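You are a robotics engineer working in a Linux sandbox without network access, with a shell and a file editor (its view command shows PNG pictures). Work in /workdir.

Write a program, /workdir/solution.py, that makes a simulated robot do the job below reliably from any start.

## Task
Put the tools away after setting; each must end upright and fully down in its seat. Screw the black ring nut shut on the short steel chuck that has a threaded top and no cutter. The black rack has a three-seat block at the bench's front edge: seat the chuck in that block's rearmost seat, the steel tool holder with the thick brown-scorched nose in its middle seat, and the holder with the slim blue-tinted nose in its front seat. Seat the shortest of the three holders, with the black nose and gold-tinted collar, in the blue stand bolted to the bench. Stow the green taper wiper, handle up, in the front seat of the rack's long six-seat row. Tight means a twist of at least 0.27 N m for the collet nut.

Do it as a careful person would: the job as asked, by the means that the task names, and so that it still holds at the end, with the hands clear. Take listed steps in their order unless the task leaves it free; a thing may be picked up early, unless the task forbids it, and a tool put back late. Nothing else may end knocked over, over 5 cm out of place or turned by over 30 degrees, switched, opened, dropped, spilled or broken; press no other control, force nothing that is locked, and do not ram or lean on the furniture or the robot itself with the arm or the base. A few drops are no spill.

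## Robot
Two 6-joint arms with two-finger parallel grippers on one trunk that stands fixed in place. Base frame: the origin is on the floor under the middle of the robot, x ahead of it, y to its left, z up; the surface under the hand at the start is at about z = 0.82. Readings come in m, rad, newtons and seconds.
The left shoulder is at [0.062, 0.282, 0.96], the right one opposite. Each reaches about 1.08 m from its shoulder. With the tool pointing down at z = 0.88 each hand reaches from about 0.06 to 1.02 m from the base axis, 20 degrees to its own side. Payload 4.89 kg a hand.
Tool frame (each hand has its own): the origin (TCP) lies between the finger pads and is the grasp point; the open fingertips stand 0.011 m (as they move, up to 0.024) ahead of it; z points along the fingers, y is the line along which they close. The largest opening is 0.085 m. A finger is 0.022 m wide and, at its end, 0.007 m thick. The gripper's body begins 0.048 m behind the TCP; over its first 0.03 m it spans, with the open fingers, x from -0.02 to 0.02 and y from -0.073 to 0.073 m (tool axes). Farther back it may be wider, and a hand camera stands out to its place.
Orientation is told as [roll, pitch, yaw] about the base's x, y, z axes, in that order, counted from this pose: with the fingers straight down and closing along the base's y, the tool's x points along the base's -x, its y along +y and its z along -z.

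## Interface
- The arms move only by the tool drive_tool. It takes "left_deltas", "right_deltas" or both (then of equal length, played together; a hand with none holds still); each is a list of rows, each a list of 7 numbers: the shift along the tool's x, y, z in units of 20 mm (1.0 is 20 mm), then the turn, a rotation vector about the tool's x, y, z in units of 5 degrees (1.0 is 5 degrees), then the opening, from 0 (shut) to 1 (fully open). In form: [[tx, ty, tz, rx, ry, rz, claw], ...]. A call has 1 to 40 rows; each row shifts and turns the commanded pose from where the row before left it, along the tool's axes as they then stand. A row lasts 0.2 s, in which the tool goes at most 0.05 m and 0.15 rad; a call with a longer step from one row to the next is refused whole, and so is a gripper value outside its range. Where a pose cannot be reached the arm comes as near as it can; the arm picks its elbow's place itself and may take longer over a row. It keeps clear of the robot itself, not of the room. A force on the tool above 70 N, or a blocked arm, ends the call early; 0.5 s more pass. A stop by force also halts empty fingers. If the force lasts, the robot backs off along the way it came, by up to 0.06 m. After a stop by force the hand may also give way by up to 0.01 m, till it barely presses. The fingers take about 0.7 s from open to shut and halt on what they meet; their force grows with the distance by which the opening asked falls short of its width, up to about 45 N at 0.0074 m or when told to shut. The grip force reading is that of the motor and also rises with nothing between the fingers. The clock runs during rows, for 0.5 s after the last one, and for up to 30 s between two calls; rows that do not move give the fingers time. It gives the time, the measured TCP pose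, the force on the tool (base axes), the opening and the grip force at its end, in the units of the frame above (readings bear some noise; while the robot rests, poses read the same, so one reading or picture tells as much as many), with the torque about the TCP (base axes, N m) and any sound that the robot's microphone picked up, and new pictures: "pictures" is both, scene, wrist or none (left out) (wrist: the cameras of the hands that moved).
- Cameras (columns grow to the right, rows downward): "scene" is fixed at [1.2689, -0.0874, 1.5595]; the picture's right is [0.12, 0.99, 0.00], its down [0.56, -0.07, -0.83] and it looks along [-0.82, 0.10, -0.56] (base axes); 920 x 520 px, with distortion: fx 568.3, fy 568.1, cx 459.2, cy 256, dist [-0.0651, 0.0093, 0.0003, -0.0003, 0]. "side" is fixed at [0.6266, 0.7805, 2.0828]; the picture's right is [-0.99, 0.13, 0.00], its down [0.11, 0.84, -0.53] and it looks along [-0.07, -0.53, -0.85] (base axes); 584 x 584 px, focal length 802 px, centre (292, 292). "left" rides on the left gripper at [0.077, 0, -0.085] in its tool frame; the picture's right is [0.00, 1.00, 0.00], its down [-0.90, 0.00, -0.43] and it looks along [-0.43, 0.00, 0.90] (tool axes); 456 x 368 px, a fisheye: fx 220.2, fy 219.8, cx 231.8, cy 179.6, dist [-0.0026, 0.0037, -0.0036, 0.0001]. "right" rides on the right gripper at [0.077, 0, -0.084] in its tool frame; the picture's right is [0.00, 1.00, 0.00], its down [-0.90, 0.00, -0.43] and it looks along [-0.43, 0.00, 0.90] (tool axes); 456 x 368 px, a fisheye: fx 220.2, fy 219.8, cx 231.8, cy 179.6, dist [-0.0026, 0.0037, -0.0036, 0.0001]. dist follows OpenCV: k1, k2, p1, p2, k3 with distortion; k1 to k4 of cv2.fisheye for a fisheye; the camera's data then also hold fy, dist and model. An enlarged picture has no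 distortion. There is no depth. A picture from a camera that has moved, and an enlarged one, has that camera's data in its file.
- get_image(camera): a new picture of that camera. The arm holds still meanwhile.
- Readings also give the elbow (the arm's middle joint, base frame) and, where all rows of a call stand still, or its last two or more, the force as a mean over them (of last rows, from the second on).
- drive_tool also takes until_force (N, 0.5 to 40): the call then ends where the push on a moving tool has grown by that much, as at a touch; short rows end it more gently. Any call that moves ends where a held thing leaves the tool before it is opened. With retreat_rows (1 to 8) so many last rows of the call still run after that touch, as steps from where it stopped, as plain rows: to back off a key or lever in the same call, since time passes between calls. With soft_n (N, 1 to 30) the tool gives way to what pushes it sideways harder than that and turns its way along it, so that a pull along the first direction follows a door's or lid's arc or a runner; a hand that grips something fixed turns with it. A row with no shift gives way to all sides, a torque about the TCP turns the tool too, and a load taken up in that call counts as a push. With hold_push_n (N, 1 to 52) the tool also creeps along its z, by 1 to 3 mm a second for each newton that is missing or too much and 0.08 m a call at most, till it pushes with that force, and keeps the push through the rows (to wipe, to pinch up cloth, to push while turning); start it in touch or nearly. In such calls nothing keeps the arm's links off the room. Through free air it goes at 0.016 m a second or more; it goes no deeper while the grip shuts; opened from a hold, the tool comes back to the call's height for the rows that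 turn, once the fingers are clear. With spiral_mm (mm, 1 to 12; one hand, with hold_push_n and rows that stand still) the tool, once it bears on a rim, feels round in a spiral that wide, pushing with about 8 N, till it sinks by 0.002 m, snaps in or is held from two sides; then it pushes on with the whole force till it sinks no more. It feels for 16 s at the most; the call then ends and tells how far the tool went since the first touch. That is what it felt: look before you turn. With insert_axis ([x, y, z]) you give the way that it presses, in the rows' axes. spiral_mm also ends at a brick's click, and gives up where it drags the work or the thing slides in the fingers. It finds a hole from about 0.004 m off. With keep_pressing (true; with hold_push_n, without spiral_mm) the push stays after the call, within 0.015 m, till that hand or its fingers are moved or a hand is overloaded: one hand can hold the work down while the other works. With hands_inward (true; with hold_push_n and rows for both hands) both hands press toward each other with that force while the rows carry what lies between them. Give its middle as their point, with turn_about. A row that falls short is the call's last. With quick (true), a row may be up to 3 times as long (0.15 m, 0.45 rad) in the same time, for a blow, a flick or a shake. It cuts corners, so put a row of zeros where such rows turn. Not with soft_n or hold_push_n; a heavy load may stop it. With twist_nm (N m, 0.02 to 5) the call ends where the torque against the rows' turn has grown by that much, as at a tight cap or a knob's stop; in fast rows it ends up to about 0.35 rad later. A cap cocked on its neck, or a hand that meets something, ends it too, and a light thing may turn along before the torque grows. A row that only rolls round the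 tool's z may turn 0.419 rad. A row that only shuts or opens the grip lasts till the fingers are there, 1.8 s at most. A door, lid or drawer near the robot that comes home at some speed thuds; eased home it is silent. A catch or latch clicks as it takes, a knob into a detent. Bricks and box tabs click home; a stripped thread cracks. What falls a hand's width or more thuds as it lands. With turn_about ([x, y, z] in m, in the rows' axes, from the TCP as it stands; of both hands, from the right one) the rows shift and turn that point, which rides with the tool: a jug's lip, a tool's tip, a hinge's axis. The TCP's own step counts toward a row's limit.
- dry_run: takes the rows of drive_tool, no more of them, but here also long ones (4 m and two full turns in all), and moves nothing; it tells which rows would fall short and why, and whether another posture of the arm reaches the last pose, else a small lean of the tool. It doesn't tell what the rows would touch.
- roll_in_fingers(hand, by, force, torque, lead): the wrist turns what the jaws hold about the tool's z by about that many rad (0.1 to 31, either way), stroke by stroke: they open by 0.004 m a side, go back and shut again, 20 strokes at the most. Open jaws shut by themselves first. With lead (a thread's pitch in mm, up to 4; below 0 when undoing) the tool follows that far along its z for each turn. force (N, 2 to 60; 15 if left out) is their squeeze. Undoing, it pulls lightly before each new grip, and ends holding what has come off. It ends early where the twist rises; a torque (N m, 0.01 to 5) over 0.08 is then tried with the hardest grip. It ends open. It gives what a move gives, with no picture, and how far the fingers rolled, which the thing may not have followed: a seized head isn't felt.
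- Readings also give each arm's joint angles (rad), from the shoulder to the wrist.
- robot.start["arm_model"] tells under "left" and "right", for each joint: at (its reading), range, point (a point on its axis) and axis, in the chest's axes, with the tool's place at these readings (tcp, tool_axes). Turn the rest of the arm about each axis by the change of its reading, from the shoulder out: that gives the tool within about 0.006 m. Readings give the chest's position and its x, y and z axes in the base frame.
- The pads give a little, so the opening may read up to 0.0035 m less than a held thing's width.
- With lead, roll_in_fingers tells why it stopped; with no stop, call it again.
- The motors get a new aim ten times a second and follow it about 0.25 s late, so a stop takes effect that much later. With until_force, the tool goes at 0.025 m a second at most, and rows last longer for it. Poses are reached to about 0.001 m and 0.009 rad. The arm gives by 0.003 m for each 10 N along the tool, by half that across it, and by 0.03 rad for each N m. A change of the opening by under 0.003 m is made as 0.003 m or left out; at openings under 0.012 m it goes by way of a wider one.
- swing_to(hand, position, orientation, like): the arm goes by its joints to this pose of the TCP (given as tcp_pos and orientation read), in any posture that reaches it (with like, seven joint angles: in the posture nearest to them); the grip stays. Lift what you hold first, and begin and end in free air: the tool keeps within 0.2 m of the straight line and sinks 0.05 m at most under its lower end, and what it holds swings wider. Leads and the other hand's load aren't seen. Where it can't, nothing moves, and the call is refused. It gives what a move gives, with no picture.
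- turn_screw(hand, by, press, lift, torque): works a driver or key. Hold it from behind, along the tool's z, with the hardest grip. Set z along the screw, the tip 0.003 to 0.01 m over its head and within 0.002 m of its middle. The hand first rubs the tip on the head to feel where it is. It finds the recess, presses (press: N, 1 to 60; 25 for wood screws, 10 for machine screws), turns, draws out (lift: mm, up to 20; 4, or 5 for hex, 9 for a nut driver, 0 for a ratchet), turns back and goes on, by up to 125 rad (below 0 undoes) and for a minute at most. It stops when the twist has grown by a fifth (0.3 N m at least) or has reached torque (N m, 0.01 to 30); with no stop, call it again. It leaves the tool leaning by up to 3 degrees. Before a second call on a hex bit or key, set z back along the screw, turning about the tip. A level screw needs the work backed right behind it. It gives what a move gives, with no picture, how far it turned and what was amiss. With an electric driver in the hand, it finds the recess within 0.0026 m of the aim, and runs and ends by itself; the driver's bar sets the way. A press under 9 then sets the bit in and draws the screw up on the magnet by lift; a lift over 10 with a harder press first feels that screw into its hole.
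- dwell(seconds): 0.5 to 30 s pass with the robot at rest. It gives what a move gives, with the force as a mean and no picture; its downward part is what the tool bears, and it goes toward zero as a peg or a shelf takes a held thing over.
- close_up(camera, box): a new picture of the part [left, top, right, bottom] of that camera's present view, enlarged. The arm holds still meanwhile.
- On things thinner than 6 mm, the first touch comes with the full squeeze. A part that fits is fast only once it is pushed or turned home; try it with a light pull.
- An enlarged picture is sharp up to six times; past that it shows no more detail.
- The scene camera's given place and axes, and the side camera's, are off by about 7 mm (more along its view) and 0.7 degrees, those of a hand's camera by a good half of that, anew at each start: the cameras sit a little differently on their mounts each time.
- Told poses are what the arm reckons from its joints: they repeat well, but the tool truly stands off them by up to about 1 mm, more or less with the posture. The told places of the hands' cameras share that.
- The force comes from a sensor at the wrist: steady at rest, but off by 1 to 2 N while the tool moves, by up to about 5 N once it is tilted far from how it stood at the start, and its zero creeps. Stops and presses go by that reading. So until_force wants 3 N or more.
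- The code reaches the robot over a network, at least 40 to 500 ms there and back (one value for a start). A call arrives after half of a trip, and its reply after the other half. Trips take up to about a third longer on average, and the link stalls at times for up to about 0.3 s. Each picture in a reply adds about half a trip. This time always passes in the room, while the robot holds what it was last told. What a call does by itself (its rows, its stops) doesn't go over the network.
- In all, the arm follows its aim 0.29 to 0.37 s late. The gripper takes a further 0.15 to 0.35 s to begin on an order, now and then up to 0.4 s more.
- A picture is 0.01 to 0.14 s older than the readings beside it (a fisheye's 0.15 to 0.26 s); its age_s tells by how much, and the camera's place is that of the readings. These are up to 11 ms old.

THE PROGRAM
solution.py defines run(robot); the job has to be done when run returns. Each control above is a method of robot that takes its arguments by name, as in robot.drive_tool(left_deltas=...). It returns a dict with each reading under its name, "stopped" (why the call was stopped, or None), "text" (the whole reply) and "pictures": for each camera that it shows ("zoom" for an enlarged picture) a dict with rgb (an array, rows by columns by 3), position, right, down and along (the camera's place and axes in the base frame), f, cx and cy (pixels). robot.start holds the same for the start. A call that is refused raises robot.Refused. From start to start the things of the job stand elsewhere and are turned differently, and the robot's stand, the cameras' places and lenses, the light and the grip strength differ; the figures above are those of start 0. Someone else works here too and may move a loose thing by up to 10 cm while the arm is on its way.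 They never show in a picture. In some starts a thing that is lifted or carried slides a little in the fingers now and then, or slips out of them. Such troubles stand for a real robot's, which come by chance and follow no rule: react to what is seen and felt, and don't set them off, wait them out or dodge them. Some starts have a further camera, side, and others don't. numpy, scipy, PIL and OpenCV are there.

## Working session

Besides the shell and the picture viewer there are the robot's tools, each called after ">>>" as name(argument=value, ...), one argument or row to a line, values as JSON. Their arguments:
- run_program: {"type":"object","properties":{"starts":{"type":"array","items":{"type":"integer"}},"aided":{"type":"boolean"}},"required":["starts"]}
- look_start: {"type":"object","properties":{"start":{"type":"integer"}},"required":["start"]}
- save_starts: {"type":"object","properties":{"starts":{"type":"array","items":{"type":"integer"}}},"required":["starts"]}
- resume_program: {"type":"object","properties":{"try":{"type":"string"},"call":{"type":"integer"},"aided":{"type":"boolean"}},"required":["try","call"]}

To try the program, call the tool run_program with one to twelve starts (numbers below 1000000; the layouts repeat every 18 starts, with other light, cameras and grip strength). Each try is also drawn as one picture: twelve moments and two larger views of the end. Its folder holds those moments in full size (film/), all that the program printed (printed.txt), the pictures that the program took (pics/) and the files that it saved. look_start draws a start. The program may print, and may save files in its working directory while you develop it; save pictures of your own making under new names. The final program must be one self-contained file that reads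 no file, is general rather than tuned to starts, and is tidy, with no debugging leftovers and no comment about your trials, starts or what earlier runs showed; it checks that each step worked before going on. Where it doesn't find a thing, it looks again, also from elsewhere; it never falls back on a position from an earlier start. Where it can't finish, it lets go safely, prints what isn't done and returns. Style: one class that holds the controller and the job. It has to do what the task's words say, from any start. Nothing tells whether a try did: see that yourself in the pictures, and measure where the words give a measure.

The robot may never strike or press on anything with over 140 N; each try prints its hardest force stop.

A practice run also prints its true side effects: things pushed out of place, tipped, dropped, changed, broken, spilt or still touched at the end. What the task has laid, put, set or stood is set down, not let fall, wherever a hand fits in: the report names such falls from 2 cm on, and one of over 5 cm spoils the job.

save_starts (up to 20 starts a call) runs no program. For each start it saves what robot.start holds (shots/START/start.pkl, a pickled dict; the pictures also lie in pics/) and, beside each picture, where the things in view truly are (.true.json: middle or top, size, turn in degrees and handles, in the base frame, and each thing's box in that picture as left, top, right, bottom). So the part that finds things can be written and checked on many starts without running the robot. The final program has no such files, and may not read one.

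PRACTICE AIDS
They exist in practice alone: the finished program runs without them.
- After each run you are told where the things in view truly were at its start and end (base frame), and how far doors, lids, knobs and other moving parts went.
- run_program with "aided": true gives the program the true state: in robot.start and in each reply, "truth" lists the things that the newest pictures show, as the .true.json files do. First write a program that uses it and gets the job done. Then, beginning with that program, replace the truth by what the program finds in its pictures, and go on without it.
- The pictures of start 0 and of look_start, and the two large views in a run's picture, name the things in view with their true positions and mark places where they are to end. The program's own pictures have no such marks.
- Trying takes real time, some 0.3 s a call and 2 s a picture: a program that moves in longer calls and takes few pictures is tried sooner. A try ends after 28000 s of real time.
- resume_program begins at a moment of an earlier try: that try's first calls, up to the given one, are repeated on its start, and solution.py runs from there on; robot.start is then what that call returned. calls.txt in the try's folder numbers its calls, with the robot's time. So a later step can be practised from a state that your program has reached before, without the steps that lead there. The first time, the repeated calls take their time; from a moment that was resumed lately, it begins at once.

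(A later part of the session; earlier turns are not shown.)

```bash
cd /workdir; mkdir -p tmp; cat > tmp/ov.py <<'E'
import pickle, json, numpy as np, cv2
for s in range(18):
    d=pickle.load(open(f'shots/{s}/start.pkl','rb'))
    print('==',s,list(d['pictures']), d['left_tcp_pos'],d['left_orientation'],d['right_tcp_pos'],d['right_orientation'],d['chest position'],d['chest axes'][0], d['pictures']['scene']['position'], d['pictures']['scene']['f'], d['pictures']['scene']['rgb'].shape, d['pictures']['left']['rgb'].shape, d['pictures']['left']['f'],d['pictures']['left'].get('model'))
    seen={}
    for c in d['pictures']:
        for t in json.load(open(f'shots/{s}/pics/000_{c}.true.json'))['things']:
            k=(t['name'],tuple(t.get('centre',t.get('top'))))
            seen.setdefault(k,(t,[]))[1].append(c)
    for k in sorted(seen):
        t,c=seen[k]
        print('   ',k,t['size'],t['yaw'],t.get('foot_top_z'),c)
ims=[pickle.load(open(f'shots/{s}/start.pkl','rb'))['pictures']['scene']['rgb'] for s in range(18)]
for j in range(3):
    a=[cv2.resize(i,(920,520)) for i in ims[j*6:j*6+6]]
    m=np.vstack([np.hstack(a[k*2:k*2+2]) for k in range(3)])
    cv2.imwrite(f'tmp/scene{j}.png',m[...,::-1])
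E
python3 tmp/ov.py
```

```text
== 0 ['scene', 'right', 'left', 'side'] [0.3755, 0.2889, 1.3128] [0.0, 0.0, -0.002] [0.3805, -0.0752, 1.278] [0.0, 0.0, 0.0] [-0.0001, -0.0, 0.96] [1.0, -0.0002, 0.0] [ 1.2689 -0.0874  1.5595] 568.3 (520, 920, 3) (368, 456, 3) 220.2 fisheye
    ('assembly stand', (0.72, 0.12, 0.832)) [0.051, 0.051] -90.0 None ['scene', 'right', 'left', 'side']
    ('collet chuck', (0.72, 0.12, 0.882)) [0.063, 0.063, 0.098] -90.0 [0.833, 0.931] ['scene', 'right', 'left', 'side']
    ('rack seat 1', (0.462, 0.303, 1.008)) [0.051, 0.051] -90.0 None ['scene', 'right', 'left', 'side']
    ('rack seat 2', (0.549, 0.311, 1.008)) [0.051, 0.051] -90.0 None ['scene', 'right', 'left', 'side']
    ('rack seat 3', (0.654, 0.317, 1.008)) [0.051, 0.051] -90.0 None ['scene', 'right', 'left', 'side']
    ('rack seat 7', (0.47, 0.455, 1.008)) [0.051, 0.051] -90.0 None ['scene', 'right', 'left', 'side']
    ('taper wiper', (0.467, 0.138, 0.873)) [0.06, 0.06, 0.107] 21.0 [0.82, 0.927] ['scene', 'right', 'left', 'side']
    ('tool holder', (0.513, -0.161, 0.912)) [0.063, 0.063, 0.185] 80.0 [0.82, 1.005] ['scene', 'right', 'left', 'side']
    ('tool holder', (0.523, -0.378, 0.907)) [0.063, 0.063, 0.174] 161.0 [0.82, 0.994] ['scene', 'right', 'left', 'side']
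    ('tool holder', (0.546, 0.008, 0.897)) [0.063, 0.063, 0.154] 134.0 [0.82, 0.974] ['scene', 'right', 'left', 'side']
== 1 ['scene', 'right', 'left', 'side'] [0.3677, 0.1243, 1.2754] [0.0, 0.0, 0.0] [0.3653, -0.1305, 1.3051] [0.0, 0.0, 0.0] [-0.0001, 0.0, 0.9599] [1.0, -0.0002, 0.0] [1.0343 0.0469 1.8026] 587.7 (520, 920, 3) (368, 456, 3) 220.2 fisheye
    ('assembly stand', (0.72, 0.02, 0.832)) [0.051, 0.051] -90.0 None ['scene', 'right', 'left', 'side']
    ('collet chuck', (0.72, 0.02, 0.882)) [0.063, 0.063, 0.098] -90.0 [0.833, 0.931] ['scene', 'right', 'left', 'side']
    ('rack seat 1', (0.462, 0.203, 1.008)) [0.051, 0.051] -90.0 None ['scene', 'right', 'left', 'side']
    ('rack seat 2', (0.549, 0.211, 1.008)) [0.051, 0.051] -90.0 None ['scene', 'right', 'left', 'side']
    ('rack seat 3', (0.654, 0.217, 1.008)) [0.051, 0.051] -90.0 None ['scene', 'right', 'left', 'side']
    ('rack seat 7', (0.47, 0.355, 1.008)) [0.051, 0.051] -90.0 None ['scene', 'right', 'left', 'side']
    ('taper wiper', (0.615, 0.004, 0.873)) [0.06, 0.06, 0.107] 161.0 [0.82, 0.927] ['scene', 'right', 'left', 'side']
    ('tool holder', (0.495, -0.11, 0.897)) [0.063, 0.063, 0.154] -90.0 [0.82, 0.974] ['scene', 'right', 'left', 'side']
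    ('tool holder', (0.506, -0.244, 0.912)) [0.063, 0.063, 0.185] -88.0 [0.82, 1.005] ['scene', 'right', 'left', 'side']
    ('tool holder', (0.523, -0.465, 0.907)) [0.063, 0.063, 0.174] 117.0 [0.82, 0.994] ['scene', 'right', 'left', 'side']
== 2 ['scene', 'right', 'left', 'side'] [0.4193, 0.2216, 1.251] [0.0, 0.0, 0.0] [0.3683, -0.1221, 1.2618] [-0.002, 0.002, 0.0] [-0.0002, -0.0, 0.9598] [1.0, 0.0, 0.0] [1.0498 0.7752 1.9641] 669.7 (520, 920, 3) (368, 456, 3) 220.2 fisheye
    ('assembly stand', (0.82, 0.12, 0.832)) [0.051, 0.051] -90.0 None ['scene', 'right', 'left', 'side']
    ('collet chuck', (0.82, 0.12, 0.882)) [0.063, 0.063, 0.098] -90.0 [0.833, 0.931] ['scene', 'right', 'left', 'side']
    ('rack seat 1', (0.562, 0.303, 1.008)) [0.051, 0.051] -90.0 None ['scene', 'right', 'left', 'side']
    ('rack seat 2', (0.649, 0.311, 1.008)) [0.051, 0.051] -90.0 None ['scene', 'right', 'left', 'side']
    ('rack seat 3', (0.754, 0.317, 1.008)) [0.051, 0.051] -90.0 None ['scene', 'right', 'left', 'side']
    ('rack seat 7', (0.57, 0.455, 1.008)) [0.051, 0.051] -90.0 None ['scene', 'right', 'left', 'side']
    ('taper wiper', (0.654, 0.13, 0.873)) [0.06, 0.06, 0.107] -13.0 [0.82, 0.927] ['scene', 'right', 'left', 'side']
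    ('tool holder', (0.612, -0.263, 0.907)) [0.063, 0.063, 0.174] 101.0 [0.82, 0.994] ['scene', 'right', 'left', 'side']
    ('tool holder', (0.614, -0.022, 0.897)) [0.063, 0.063, 0.154] 133.0 [0.82, 0.974] ['scene', 'right', 'left', 'side']
    ('tool holder', (0.621, -0.135, 0.912)) [0.063, 0.063, 0.185] 101.0 [0.82, 1.005] ['scene', 'right', 'left', 'side']
== 3 ['scene', 'right', 'left', 'side'] [0.4573, 0.3243, 1.2535] [0.0, 0.0, 0.0] [0.3784, -0.0865, 1.2563] [0.0, 0.0, 0.0] [0.0, -0.0001, 0.96] [1.0, -0.0002, 0.0] [1.0779 0.2627 1.6994] 591.0 (520, 920, 3) (368, 456, 3) 220.2 fisheye
    ('assembly stand', (0.72, 0.12, 0.832)) [0.051, 0.051] -90.0 None ['scene', 'right', 'left', 'side']
    ('collet chuck', (0.72, 0.12, 0.882)) [0.063, 0.063, 0.098] -90.0 [0.833, 0.931] ['scene', 'right', 'left', 'side']
    ('rack seat 1', (0.462, 0.303, 1.008)) [0.051, 0.051] -90.0 None ['scene', 'right', 'left', 'side']
    ('rack seat 2', (0.549, 0.311, 1.008)) [0.051, 0.051] -90.0 None ['scene', 'right', 'left', 'side']
    ('rack seat 3', (0.654, 0.317, 1.008)) [0.051, 0.051] -90.0 None ['scene', 'right', 'left', 'side']
    ('rack seat 7', (0.47, 0.455, 1.008)) [0.051, 0.051] -90.0 None ['scene', 'right', 'left', 'side']
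    ('taper wiper', (0.576, 0.123, 0.873)) [0.06, 0.06, 0.107] 111.0 [0.82, 0.927] ['scene', 'right', 'left', 'side']
    ('tool holder', (0.509, -0.265, 0.907)) [0.063, 0.063, 0.174] 47.0 [0.82, 0.994] ['scene', 'right', 'left', 'side']
    ('tool holder', (0.526, -0.122, 0.912)) [0.063, 0.063, 0.185] -99.0 [0.82, 1.005] ['scene', 'right', 'left', 'side']
    ('tool holder', (0.535, 0.003, 0.897)) [0.063, 0.063, 0.154] -52.0 [0.82, 0.974] ['scene', 'right', 'left', 'side']
== 4 ['scene', 'right', 'left', 'side'] [0.3421, 0.1829, 1.2995] [0.002, -0.002, 0.002] [0.4431, -0.1685, 1.2562] [0.0, 0.0, 0.0] [-0.0, -0.0001, 0.9599] [1.0, -0.0002, 0.0] [1.2309 0.3323 2.0776] 669.7 (520, 920, 3) (368, 456, 3) 220.2 fisheye
    ('assembly stand', (0.77, 0.07, 0.832)) [0.051, 0.051] -90.0 None ['scene', 'right', 'left', 'side']
    ('collet chuck', (0.77, 0.07, 0.882)) [0.063, 0.063, 0.098] -90.0 [0.833, 0.931] ['scene', 'right', 'left', 'side']
    ('rack seat 1', (0.512, 0.253, 1.008)) [0.051, 0.051] -90.0 None ['scene', 'right', 'left', 'side']
    ('rack seat 2', (0.599, 0.261, 1.008)) [0.051, 0.051] -90.0 None ['scene', 'right', 'left', 'side']
    ('rack seat 3', (0.704, 0.267, 1.008)) [0.051, 0.051] -90.0 None ['scene', 'right', 'left', 'side']
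    ('rack seat 7', (0.52, 0.405, 1.008)) [0.051, 0.051] -90.0 None ['scene', 'right', 'left', 'side']
    ('taper wiper', (0.537, 0.096, 0.873)) [0.06, 0.06, 0.107] -161.0 [0.82, 0.927] ['scene', 'right', 'left', 'side']
    ('tool holder', (0.559, -0.175, 0.912)) [0.063, 0.063, 0.185] -69.0 [0.82, 1.005] ['scene', 'right', 'left', 'side']
    ('tool holder', (0.562, -0.079, 0.897)) [0.063, 0.063, 0.154] 164.0 [0.82, 0.974] ['scene', 'right', 'left', 'side']
    ('tool holder', (0.57, -0.419, 0.907)) [0.063, 0.063, 0.174] -68.0 [0.82, 0.994] ['scene', 'right', 'left', 'side']
== 5 ['scene', 'right', 'left', 'side'] [0.3318, 0.2013, 1.3162] [0.0, 0.0, 0.0] [0.4415, -0.1752, 1.2244] [-0.002, -0.002, 0.002] [0.0002, 0.0001, 0.96] [1.0, 0.0, 0.0] [0.4088 0.6251 1.6916] 552.8 (520, 920, 3) (368, 456, 3) 220.2 fisheye
    ('assembly stand', (0.77, 0.07, 0.832)) [0.051, 0.051] -90.0 None ['scene', 'right', 'left', 'side']
    ('collet chuck', (0.77, 0.07, 0.882)) [0.063, 0.063, 0.098] -90.0 [0.833, 0.931] ['scene', 'right', 'left', 'side']
    ('rack seat 1', (0.512, 0.253, 1.008)) [0.051, 0.051] -90.0 None ['scene', 'right', 'left', 'side']
    ('rack seat 2', (0.599, 0.261, 1.008)) [0.051, 0.051] -90.0 None ['scene', 'right', 'left', 'side']
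    ('rack seat 3', (0.704, 0.267, 1.008)) [0.051, 0.051] -90.0 None ['scene', 'right', 'left', 'side']
    ('rack seat 7', (0.52, 0.405, 1.008)) [0.051, 0.051] -90.0 None ['scene', 'right', 'left', 'side']
    ('taper wiper', (0.539, 0.07, 0.873)) [0.06, 0.06, 0.107] -6.0 [0.82, 0.927] ['scene', 'right', 'left', 'side']
    ('tool holder', (0.557, -0.393, 0.907)) [0.063, 0.063, 0.174] 169.0 [0.82, 0.994] ['scene', 'right', 'left', 'side']
    ('tool holder', (0.585, -0.175, 0.912)) [0.063, 0.063, 0.185] 12.0 [0.82, 1.005] ['scene', 'right', 'left', 'side']
    ('tool holder', (0.599, -0.079, 0.897)) [0.063, 0.063, 0.154] 177.0 [0.82, 0.974] ['scene', 'right', 'left', 'side']
== 6 ['scene', 'right', 'left', 'side'] [0.3545, 0.158, 1.2825] [0.0, 0.0, 0.0] [0.4562, -0.1306, 1.1979] [0.0, -0.002, 0.0] [-0.0, 0.0, 0.9602] [1.0, -0.0002, 0.0] [0.3152 0.462  1.791 ] 596.6 (520, 920, 3) (368, 456, 3) 220.2 fisheye
    ('assembly stand', (0.77, 0.07, 0.832)) [0.051, 0.051] -90.0 None ['scene', 'right', 'left', 'side']
    ('collet chuck', (0.77, 0.07, 0.882)) [0.063, 0.063, 0.098] -90.0 [0.833, 0.931] ['scene', 'right', 'left', 'side']
    ('collet nut', (0.67, -0.15, 0.831)) [0.05, 0.05, 0.022] -90.0 [0.82, 0.842] ['scene', 'right', 'left', 'side']
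    ('rack seat 1', (0.512, 0.253, 1.008)) [0.051, 0.051] -90.0 None ['scene', 'right', 'left', 'side']
    ('rack seat 2', (0.599, 0.261, 1.008)) [0.051, 0.051] -90.0 None ['scene', 'right', 'left', 'side']
    ('rack seat 3', (0.704, 0.267, 1.008)) [0.051, 0.051] -90.0 None ['scene', 'right', 'left', 'side']
    ('rack seat 7', (0.52, 0.405, 1.008)) [0.051, 0.051] -90.0 None ['scene', 'right', 'left', 'side']
    ('taper wiper', (0.545, 0.037, 0.873)) [0.06, 0.06, 0.107] 70.0 [0.82, 0.927] ['scene', 'right', 'left', 'side']
    ('tool holder', (0.556, -0.067, 0.897)) [0.063, 0.063, 0.154] 99.0 [0.82, 0.974] ['scene', 'right', 'left', 'side']
    ('tool holder', (0.563, -0.372, 0.907)) [0.063, 0.063, 0.174] -168.0 [0.82, 0.994] ['scene', 'right', 'left', 'side']
    ('tool holder', (0.582, -0.167, 0.912)) [0.063, 0.063, 0.185] -20.0 [0.82, 1.005] ['scene', 'right', 'left', 'side']
    ('tube cap', (0.75, -0.27, 0.906)) [0.032, 0.032, 0.018] -90.0 [0.897, 0.915] ['scene', 'right', 'left', 'side']
== 7 ['scene', 'right', 'left', 'side'] [0.497, 0.2596, 1.2208] [0.002, 0.0, 0.0] [0.5265, -0.1923, 1.1976] [0.0, 0.0, 0.0] [0.0, -0.0001, 0.9598] [1.0, -0.0002, 0.0] [ 1.1572 -0.3743  1.6354] 632.2 (520, 920, 3) (368, 456, 3) 220.2 fisheye
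    ('12 mm end mill', (0.77, -0.149, 0.869)) [0.012, 0.012, 0.083] -50.0 [0.828, 0.911] ['scene', 'right', 'left', 'side']
    ('12 mm end mill', (0.77, -0.111, 0.869)) [0.012, 0.012, 0.083] -70.0 [0.828, 0.911] ['scene', 'right', 'left', 'side']
    ('12 mm end mill', (0.77, -0.073, 0.869)) [0.012, 0.012, 0.083] -90.0 [0.828, 0.911] ['scene', 'right', 'left', 'side']
    ('assembly stand', (0.77, 0.07, 0.832)) [0.051, 0.051] -90.0 None ['scene', 'right', 'left', 'side']
    ('collet chuck', (0.77, 0.07, 0.882)) [0.063, 0.063, 0.098] -90.0 [0.833, 0.931] ['scene', 'right', 'left', 'side']
    ('collet nut', (0.67, -0.15, 0.831)) [0.05, 0.05, 0.022] -90.0 [0.82, 0.842] ['scene', 'right', 'left', 'side']
    ('end mill tube', (0.75, -0.27, 0.866)) [0.024, 0.024, 0.092] -90.0 [0.82, 0.912] ['scene', 'right', 'left', 'side']
    ('rack seat 1', (0.512, 0.253, 1.008)) [0.051, 0.051] -90.0 None ['scene', 'right', 'left', 'side']
    ('rack seat 2', (0.599, 0.261, 1.008)) [0.051, 0.051] -90.0 None ['scene', 'right', 'left', 'side']
    ('rack seat 3', (0.704, 0.267, 1.008)) [0.051, 0.051] -90.0 None ['scene', 'right', 'left', 'side']
    ('rack seat 7', (0.52, 0.405, 1.008)) [0.051, 0.051] -90.0 None ['scene', 'right', 'left', 'side']
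    ('taper wiper', (0.455, 0.042, 0.873)) [0.06, 0.06, 0.107] -87.0 [0.82, 0.927] ['scene', 'right', 'left', 'side']
    ('tool holder', (0.575, -0.2, 0.912)) [0.063, 0.063, 0.185] -90.0 [0.82, 1.005] ['scene', 'right', 'left', 'side']
    ('tool holder', (0.581, -0.404, 0.907)) [0.063, 0.063, 0.174] -171.0 [0.82, 0.994] ['scene', 'right', 'left', 'side']
    ('tool holder', (0.619, -0.048, 0.897)) [0.063, 0.063, 0.154] -114.0 [0.82, 0.974] ['scene', 'right', 'left', 'side']
    ('tube cap', (0.75, -0.27, 0.906)) [0.032, 0.032, 0.018] -90.0 [0.897, 0.915] ['scene', 'right', 'left', 'side']
== 8 ['scene', 'right', 'left', 'side'] [0.4145, 0.2306, 1.2611] [0.002, -0.002, 0.0] [0.3767, -0.0926, 1.2481] [0.0, 0.0, 0.0] [-0.0001, 0.0001, 0.9599] [1.0, -0.0002, 0.0] [1.0998 0.0822 1.7238] 576.7 (520, 920, 3) (368, 456, 3) 220.2 fisheye
    ('assembly stand', (0.77, 0.07, 0.832)) [0.051, 0.051] -90.0 None ['scene', 'right', 'left', 'side']
    ('collet chuck', (0.77, 0.07, 0.882)) [0.063, 0.063, 0.098] -90.0 [0.833, 0.931] ['scene', 'right', 'left', 'side']
    ('rack seat 1', (0.512, 0.253, 1.008)) [0.051, 0.051] -90.0 None ['scene', 'right', 'left', 'side']
    ('rack seat 2', (0.599, 0.261, 1.008)) [0.051, 0.051] -90.0 None ['scene', 'right', 'left', 'side']
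    ('rack seat 3', (0.704, 0.267, 1.008)) [0.051, 0.051] -90.0 None ['scene', 'right', 'left', 'side']
    ('rack seat 7', (0.52, 0.405, 1.008)) [0.051, 0.051] -90.0 None ['scene', 'right', 'left', 'side']
    ('taper wiper', (0.505, 0.082, 0.873)) [0.06, 0.06, 0.107] -140.0 [0.82, 0.927] ['scene', 'right', 'left', 'side']
    ('tool holder', (0.57, -0.17, 0.912)) [0.063, 0.063, 0.185] -176.0 [0.82, 1.005] ['scene', 'right', 'left', 'side']
    ('tool holder', (0.576, -0.076, 0.897)) [0.063, 0.063, 0.154] -10.0 [0.82, 0.974] ['scene', 'right', 'left', 'side']
    ('tool holder', (0.582, -0.286, 0.907)) [0.063, 0.063, 0.174] 110.0 [0.82, 0.994] ['scene', 'right', 'left', 'side']
== 9 ['scene', 'right', 'left', 'side'] [0.4866, 0.2791, 1.2393] [0.0, 0.0, 0.0] [0.4623, -0.107, 1.198] [0.0, -0.002, -0.002] [0.0, -0.0002, 0.9601] [1.0, -0.0002, 0.0] [1.1163 0.2523 1.7198] 669.7 (520, 920, 3) (368, 456, 3) 220.2 fisheye
    ('12 mm end mill', (0.77, -0.111, 0.869)) [0.012, 0.012, 0.083] -70.0 [0.828, 0.911] ['scene', 'right', 'left', 'side']
    ('assembly stand', (0.77, 0.07, 0.832)) [0.051, 0.051] -90.0 None ['scene', 'right', 'left', 'side']
    ('collet chuck', (0.77, 0.07, 0.882)) [0.063, 0.063, 0.098] -90.0 [0.833, 0.931] ['scene', 'right', 'left', 'side']
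    ('collet nut', (0.67, -0.15, 0.831)) [0.05, 0.05, 0.022] -90.0 [0.82, 0.842] ['scene', 'right', 'left', 'side']
    ('rack seat 1', (0.512, 0.253, 1.008)) [0.051, 0.051] -90.0 None ['scene', 'right', 'left', 'side']
    ('rack seat 2', (0.599, 0.261, 1.008)) [0.051, 0.051] -90.0 None ['scene', 'right', 'left', 'side']
    ('rack seat 3', (0.704, 0.267, 1.008)) [0.051, 0.051] -90.0 None ['scene', 'right', 'left', 'side']
    ('rack seat 7', (0.52, 0.405, 1.008)) [0.051, 0.051] -90.0 None ['scene', 'right', 'left', 'side']
    ('taper wiper', (0.566, 0.076, 0.873)) [0.06, 0.06, 0.107] 117.0 [0.82, 0.927] ['scene', 'right', 'left', 'side']
    ('tool holder', (0.584, -0.159, 0.912)) [0.063, 0.063, 0.185] 15.0 [0.82, 1.005] ['scene', 'right', 'left', 'side']
    ('tool holder', (0.585, -0.357, 0.907)) [0.063, 0.063, 0.174] -33.0 [0.82, 0.994] ['scene', 'right', 'left', 'side']
    ('tool holder', (0.611, -0.04, 0.897)) [0.063, 0.063, 0.154] -171.0 [0.82, 0.974] ['scene', 'right', 'left', 'side']
    ('tube cap', (0.75, -0.27, 0.906)) [0.032, 0.032, 0.018] -90.0 [0.897, 0.915] ['scene', 'right', 'left', 'side']
== 10 ['scene', 'right', 'left', 'side'] [0.3407, 0.1843, 1.3095] [-0.001, 0.0, -0.004] [0.3578, -0.149, 1.2674] [0.005, -0.002, 0.0] [0.0, 0.0002, 0.9601] [1.0, 0.0, 0.0] [1.1025 0.1848 1.7452] 557.1 (520, 920, 3) (368, 456, 3) 220.2 fisheye
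    ('assembly stand', (0.77, 0.07, 0.832)) [0.051, 0.051] -90.0 None ['scene', 'right', 'left', 'side']
    ('collet chuck', (0.77, 0.07, 0.882)) [0.063, 0.063, 0.098] -90.0 [0.833, 0.931] ['scene', 'right', 'left', 'side']
    ('rack seat 1', (0.512, 0.253, 1.008)) [0.051, 0.051] -90.0 None ['scene', 'right', 'left', 'side']
    ('rack seat 2', (0.599, 0.261, 1.008)) [0.051, 0.051] -90.0 None ['scene', 'right', 'left', 'side']
    ('rack seat 3', (0.704, 0.267, 1.008)) [0.051, 0.051] -90.0 None ['scene', 'right', 'left', 'side']
    ('rack seat 7', (0.52, 0.405, 1.008)) [0.051, 0.051] -90.0 None ['scene', 'right', 'left', 'side']
    ('taper wiper', (0.472, 0.047, 0.873)) [0.06, 0.06, 0.107] -160.0 [0.82, 0.927] ['scene', 'right', 'left', 'side']
    ('tool holder', (0.572, -0.183, 0.912)) [0.063, 0.063, 0.185] 57.0 [0.82, 1.005] ['scene', 'right', 'left', 'side']
    ('tool holder', (0.574, -0.359, 0.907)) [0.063, 0.063, 0.174] 108.0 [0.82, 0.994] ['scene', 'right', 'left', 'side']
    ('tool holder', (0.62, -0.049, 0.897)) [0.063, 0.063, 0.154] -136.0 [0.82, 0.974] ['scene', 'right', 'left', 'side']
== 11 ['scene', 'right', 'left', 'side'] [0.4926, 0.2678, 1.2403] [0.0, 0.0, 0.0] [0.4357, -0.1861, 1.2518] [-0.002, 0.0, 0.0] [0.0002, -0.0001, 0.9602] [1.0, -0.0002, 0.0] [1.0395 0.5026 1.6381] 611.6 (520, 920, 3) (368, 456, 3) 220.2 fisheye
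    ('assembly stand', (0.77, 0.07, 0.832)) [0.051, 0.051] -90.0 None ['scene', 'right', 'left', 'side']
    ('collet chuck', (0.77, 0.07, 0.882)) [0.063, 0.063, 0.098] -90.0 [0.833, 0.931] ['scene', 'right', 'left', 'side']
    ('rack seat 1', (0.512, 0.253, 1.008)) [0.051, 0.051] -90.0 None ['scene', 'right', 'left', 'side']
    ('rack seat 2', (0.599, 0.261, 1.008)) [0.051, 0.051] -90.0 None ['scene', 'right', 'left', 'side']
    ('rack seat 3', (0.704, 0.267, 1.008)) [0.051, 0.051] -90.0 None ['scene', 'right', 'left', 'side']
    ('rack seat 7', (0.52, 0.405, 1.008)) [0.051, 0.051] -90.0 None ['scene', 'right', 'left', 'side']
    ('taper wiper', (0.626, 0.04, 0.873)) [0.06, 0.06, 0.107] -117.0 [0.82, 0.927] ['scene', 'right', 'left', 'side']
    ('tool holder', (0.527, -0.043, 0.897)) [0.063, 0.063, 0.154] -177.0 [0.82, 0.974] ['scene', 'right', 'left', 'side']
    ('tool holder', (0.569, -0.158, 0.912)) [0.063, 0.063, 0.185] 138.0 [0.82, 1.005] ['scene', 'right', 'left', 'side']
    ('tool holder', (0.57, -0.405, 0.907)) [0.063, 0.063, 0.174] 85.0 [0.82, 0.994] ['scene', 'right', 'left', 'side']
== 12 ['scene', 'right', 'left', 'side'] [0.4289, 0.2032, 1.2662] [0.0, 0.002, 0.003] [0.4492, -0.1514, 1.248] [0.0, 0.0, 0.0] [-0.0002, 0.0001, 0.96] [1.0, -0.0002, 0.0] [1.1067 0.2292 1.6765] 648.9 (520, 920, 3) (368, 456, 3) 220.2 fisheye
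    ('assembly stand', (0.72, 0.02, 0.832)) [0.051, 0.051] -90.0 None ['scene', 'right', 'left', 'side']
    ('collet chuck', (0.72, 0.02, 0.882)) [0.063, 0.063, 0.098] -90.0 [0.833, 0.931] ['scene', 'right', 'left', 'side']
    ('rack seat 1', (0.462, 0.203, 1.008)) [0.051, 0.051] -90.0 None ['scene', 'right', 'left', 'side']
    ('rack seat 2', (0.549, 0.211, 1.008)) [0.051, 0.051] -90.0 None ['scene', 'right', 'left', 'side']
    ('rack seat 3', (0.654, 0.217, 1.008)) [0.051, 0.051] -90.0 None ['scene', 'right', 'left', 'side']
    ('rack seat 7', (0.47, 0.355, 1.008)) [0.051, 0.051] -90.0 None ['scene', 'right', 'left', 'side']
    ('taper wiper', (0.562, 0.041, 0.873)) [0.06, 0.06, 0.107] 104.0 [0.82, 0.927] ['scene', 'right', 'left', 'side']
    ('tool holder', (0.518, -0.129, 0.897)) [0.063, 0.063, 0.154] -83.0 [0.82, 0.974] ['scene', 'right', 'left', 'side']
    ('tool holder', (0.534, -0.239, 0.912)) [0.063, 0.063, 0.185] 174.0 [0.82, 1.005] ['scene', 'right', 'left', 'side']
    ('tool holder', (0.545, -0.413, 0.907)) [0.063, 0.063, 0.174] 136.0 [0.82, 0.994] ['scene', 'right', 'left', 'side']
== 13 ['scene', 'right', 'left', 'side'] [0.3906, 0.2693, 1.2809] [0.0, 0.0, 0.0] [0.4521, -0.1447, 1.2271] [0.0, 0.001, 0.0] [0.0001, -0.0, 0.9601] [1.0, -0.0002, 0.0] [ 1.1065 -0.0057  1.7581] 618.4 (520, 920, 3) (368, 456, 3) 220.2 fisheye
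    ('12 mm end mill', (0.72, -0.099, 0.869)) [0.012, 0.012, 0.083] -50.0 [0.828, 0.911] ['scene', 'right', 'left', 'side']
    ('assembly stand', (0.72, 0.12, 0.832)) [0.051, 0.051] -90.0 None ['scene', 'right', 'left', 'side']
    ('collet chuck', (0.72, 0.12, 0.882)) [0.063, 0.063, 0.098] -90.0 [0.833, 0.931] ['scene', 'right', 'left', 'side']
    ('collet nut', (0.62, -0.1, 0.831)) [0.05, 0.05, 0.022] -90.0 [0.82, 0.842] ['scene', 'right', 'left', 'side']
    ('end mill tube', (0.7, -0.22, 0.866)) [0.024, 0.024, 0.092] -90.0 [0.82, 0.912] ['scene', 'right', 'left', 'side']
    ('rack seat 1', (0.462, 0.303, 1.008)) [0.051, 0.051] -90.0 None ['scene', 'right', 'left', 'side']
    ('rack seat 2', (0.549, 0.311, 1.008)) [0.051, 0.051] -90.0 None ['scene', 'right', 'left', 'side']
    ('rack seat 3', (0.654, 0.317, 1.008)) [0.051, 0.051] -90.0 None ['scene', 'right', 'left', 'side']
    ('rack seat 7', (0.47, 0.455, 1.008)) [0.051, 0.051] -90.0 None ['scene', 'right', 'left', 'side']
    ('taper wiper', (0.435, 0.091, 0.873)) [0.06, 0.06, 0.107] 160.0 [0.82, 0.927] ['scene', 'right', 'left', 'side']
    ('tool holder', (0.519, -0.125, 0.912)) [0.063, 0.063, 0.185] -124.0 [0.82, 1.005] ['scene', 'right', 'left', 'side']
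    ('tool holder', (0.532, -0.368, 0.907)) [0.063, 0.063, 0.174] 164.0 [0.82, 0.994] ['scene', 'right', 'left', 'side']
    ('tool holder', (0.561, 0.0, 0.897)) [0.063, 0.063, 0.154] 139.0 [0.82, 0.974] ['scene', 'right', 'left', 'side']
    ('tube cap', (0.7, -0.22, 0.906)) [0.032, 0.032, 0.018] -90.0 [0.897, 0.915] ['scene', 'right', 'left', 'side']
== 14 ['scene', 'right', 'left', 'side'] [0.5056, 0.2427, 1.2291] [0.0, 0.0, 0.0] [0.3626, -0.1383, 1.3168] [0.003, 0.0, 0.0] [-0.0, 0.0, 0.96] [1.0, 0.0, 0.0] [1.1278 0.654  1.9282] 669.7 (520, 920, 3) (368, 456, 3) 220.2 fisheye
    ('assembly stand', (0.72, 0.07, 0.832)) [0.051, 0.051] -90.0 None ['scene', 'right', 'left', 'side']
    ('collet chuck', (0.72, 0.07, 0.882)) [0.063, 0.063, 0.098] -90.0 [0.833, 0.931] ['scene', 'right', 'left', 'side']
    ('rack seat 1', (0.462, 0.253, 1.008)) [0.051, 0.051] -90.0 None ['scene', 'right', 'left', 'side']
    ('rack seat 2', (0.549, 0.261, 1.008)) [0.051, 0.051] -90.0 None ['scene', 'right', 'left', 'side']
    ('rack seat 3', (0.654, 0.267, 1.008)) [0.051, 0.051] -90.0 None ['scene', 'right', 'left', 'side']
    ('rack seat 7', (0.47, 0.405, 1.008)) [0.051, 0.051] -90.0 None ['scene', 'right', 'left', 'side']
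    ('taper wiper', (0.423, 0.074, 0.873)) [0.06, 0.06, 0.107] 126.0 [0.82, 0.927] ['scene', 'right', 'left', 'side']
    ('tool holder', (0.505, -0.195, 0.912)) [0.063, 0.063, 0.185] 11.0 [0.82, 1.005] ['scene', 'right', 'left', 'side']
    ('tool holder', (0.513, -0.399, 0.907)) [0.063, 0.063, 0.174] -165.0 [0.82, 0.994] ['scene', 'right', 'left', 'side']
    ('tool holder', (0.542, -0.061, 0.897)) [0.063, 0.063, 0.154] 128.0 [0.82, 0.974] ['scene', 'right', 'left', 'side']
== 15 ['scene', 'right', 'left', 'side'] [0.3562, 0.1546, 1.2837] [-0.002, -0.001, 0.002] [0.4423, -0.1707, 1.2185] [0.002, -0.002, 0.0] [-0.0, 0.0002, 0.96] [1.0, 0.0, 0.0] [0.8231 0.6145 1.649 ] 648.1 (520, 920, 3) (368, 456, 3) 220.2 fisheye
    ('12 mm end mill', (0.72, -0.149, 0.869)) [0.012, 0.012, 0.083] -50.0 [0.828, 0.911] ['scene', 'right', 'left', 'side']
    ('12 mm end mill', (0.72, -0.111, 0.869)) [0.012, 0.012, 0.083] -70.0 [0.828, 0.911] ['scene', 'right', 'left', 'side']
    ('assembly stand', (0.72, 0.07, 0.832)) [0.051, 0.051] -90.0 None ['scene', 'right', 'left', 'side']
    ('collet chuck', (0.72, 0.07, 0.882)) [0.063, 0.063, 0.098] -90.0 [0.833, 0.931] ['scene', 'right', 'left', 'side']
    ('collet nut', (0.62, -0.15, 0.831)) [0.05, 0.05, 0.022] -90.0 [0.82, 0.842] ['scene', 'right', 'left', 'side']
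    ('end mill tube', (0.7, -0.27, 0.866)) [0.024, 0.024, 0.092] -90.0 [0.82, 0.912] ['scene', 'right', 'left', 'side']
    ('rack seat 1', (0.462, 0.253, 1.008)) [0.051, 0.051] -90.0 None ['scene', 'right', 'left', 'side']
    ('rack seat 2', (0.549, 0.261, 1.008)) [0.051, 0.051] -90.0 None ['scene', 'right', 'left', 'side']
    ('rack seat 3', (0.654, 0.267, 1.008)) [0.051, 0.051] -90.0 None ['scene', 'right', 'left', 'side']
    ('rack seat 7', (0.47, 0.405, 1.008)) [0.051, 0.051] -90.0 None ['scene', 'right', 'left', 'side']
    ('taper wiper', (0.485, 0.068, 0.873)) [0.06, 0.06, 0.107] -127.0 [0.82, 0.927] ['scene', 'right', 'left', 'side']
    ('tool holder', (0.521, -0.184, 0.912)) [0.063, 0.063, 0.185] 120.0 [0.82, 1.005] ['scene', 'right', 'left', 'side']
    ('tool holder', (0.53, -0.06, 0.897)) [0.063, 0.063, 0.154] -87.0 [0.82, 0.974] ['scene', 'right', 'left', 'side']
    ('tool holder', (0.531, -0.422, 0.907)) [0.063, 0.063, 0.174] 161.0 [0.82, 0.994] ['scene', 'right', 'left', 'side']
    ('tube cap', (0.7, -0.27, 0.906)) [0.032, 0.032, 0.018] -90.0 [0.897, 0.915] ['scene', 'right', 'left', 'side']
== 16 ['scene', 'right', 'left', 'side'] [0.4674, 0.3104, 1.2298] [0.002, 0.0, 0.002] [0.3743, -0.1025, 1.2499] [0.0, 0.0, 0.0] [0.0002, 0.0001, 0.9598] [1.0, -0.0002, 0.0] [1.1644 0.1517 1.694 ] 581.2 (520, 920, 3) (368, 456, 3) 220.2 fisheye
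    ('assembly stand', (0.77, 0.07, 0.832)) [0.051, 0.051] -90.0 None ['scene', 'right', 'left', 'side']
    ('collet chuck', (0.77, 0.07, 0.882)) [0.063, 0.063, 0.098] -90.0 [0.833, 0.931] ['scene', 'right', 'left', 'side']
    ('rack seat 1', (0.512, 0.253, 1.008)) [0.051, 0.051] -90.0 None ['scene', 'right', 'left', 'side']
    ('rack seat 2', (0.599, 0.261, 1.008)) [0.051, 0.051] -90.0 None ['scene', 'right', 'left', 'side']
    ('rack seat 3', (0.704, 0.267, 1.008)) [0.051, 0.051] -90.0 None ['scene', 'right', 'left', 'side']
    ('rack seat 7', (0.52, 0.405, 1.008)) [0.051, 0.051] -90.0 None ['scene', 'right', 'left', 'side']
    ('taper wiper', (0.631, 0.092, 0.873)) [0.06, 0.06, 0.107] 47.0 [0.82, 0.927] ['scene', 'right', 'left', 'side']
    ('tool holder', (0.561, -0.153, 0.912)) [0.063, 0.063, 0.185] 13.0 [0.82, 1.005] ['scene', 'right', 'left', 'side']
    ('tool holder', (0.579, -0.354, 0.907)) [0.063, 0.063, 0.174] -122.0 [0.82, 0.994] ['scene', 'right', 'left', 'side']
    ('tool holder', (0.582, -0.048, 0.897)) [0.063, 0.063, 0.154] -152.0 [0.82, 0.974] ['scene', 'right', 'left', 'side']
== 17 ['scene', 'right', 'left', 'side'] [0.4206, 0.2191, 1.2562] [0.0, 0.0, 0.0] [0.3718, -0.1108, 1.292] [0.0, 0.0, 0.0] [-0.0, 0.0, 0.9601] [1.0, -0.0002, 0.0] [1.1206 0.4759 1.4999] 581.3 (520, 920, 3) (368, 456, 3) 220.2 fisheye
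    ('assembly stand', (0.77, 0.02, 0.832)) [0.051, 0.051] -90.0 None ['scene', 'right', 'left', 'side']
    ('collet chuck', (0.77, 0.02, 0.882)) [0.063, 0.063, 0.098] -90.0 [0.833, 0.931] ['scene', 'right', 'left', 'side']
    ('rack seat 1', (0.512, 0.203, 1.008)) [0.051, 0.051] -90.0 None ['scene', 'right', 'left', 'side']
    ('rack seat 2', (0.599, 0.211, 1.008)) [0.051, 0.051] -90.0 None ['scene', 'right', 'left', 'side']
    ('rack seat 3', (0.704, 0.217, 1.008)) [0.051, 0.051] -90.0 None ['scene', 'right', 'left', 'side']
    ('rack seat 7', (0.52, 0.355, 1.008)) [0.051, 0.051] -90.0 None ['scene', 'right', 'left', 'side']
    ('taper wiper', (0.655, -0.036, 0.873)) [0.06, 0.06, 0.107] -84.0 [0.82, 0.927] ['scene', 'right', 'left', 'side']
    ('tool holder', (0.545, -0.092, 0.897)) [0.063, 0.063, 0.154] -25.0 [0.82, 0.974] ['scene', 'right', 'left', 'side']
    ('tool holder', (0.59, -0.2, 0.912)) [0.063, 0.063, 0.185] 66.0 [0.82, 1.005] ['scene', 'right', 'left', 'side']
    ('tool holder', (0.593, -0.328, 0.907)) [0.063, 0.063, 0.174] -135.0 [0.82, 0.994] ['scene', 'right', 'left', 'side']
```

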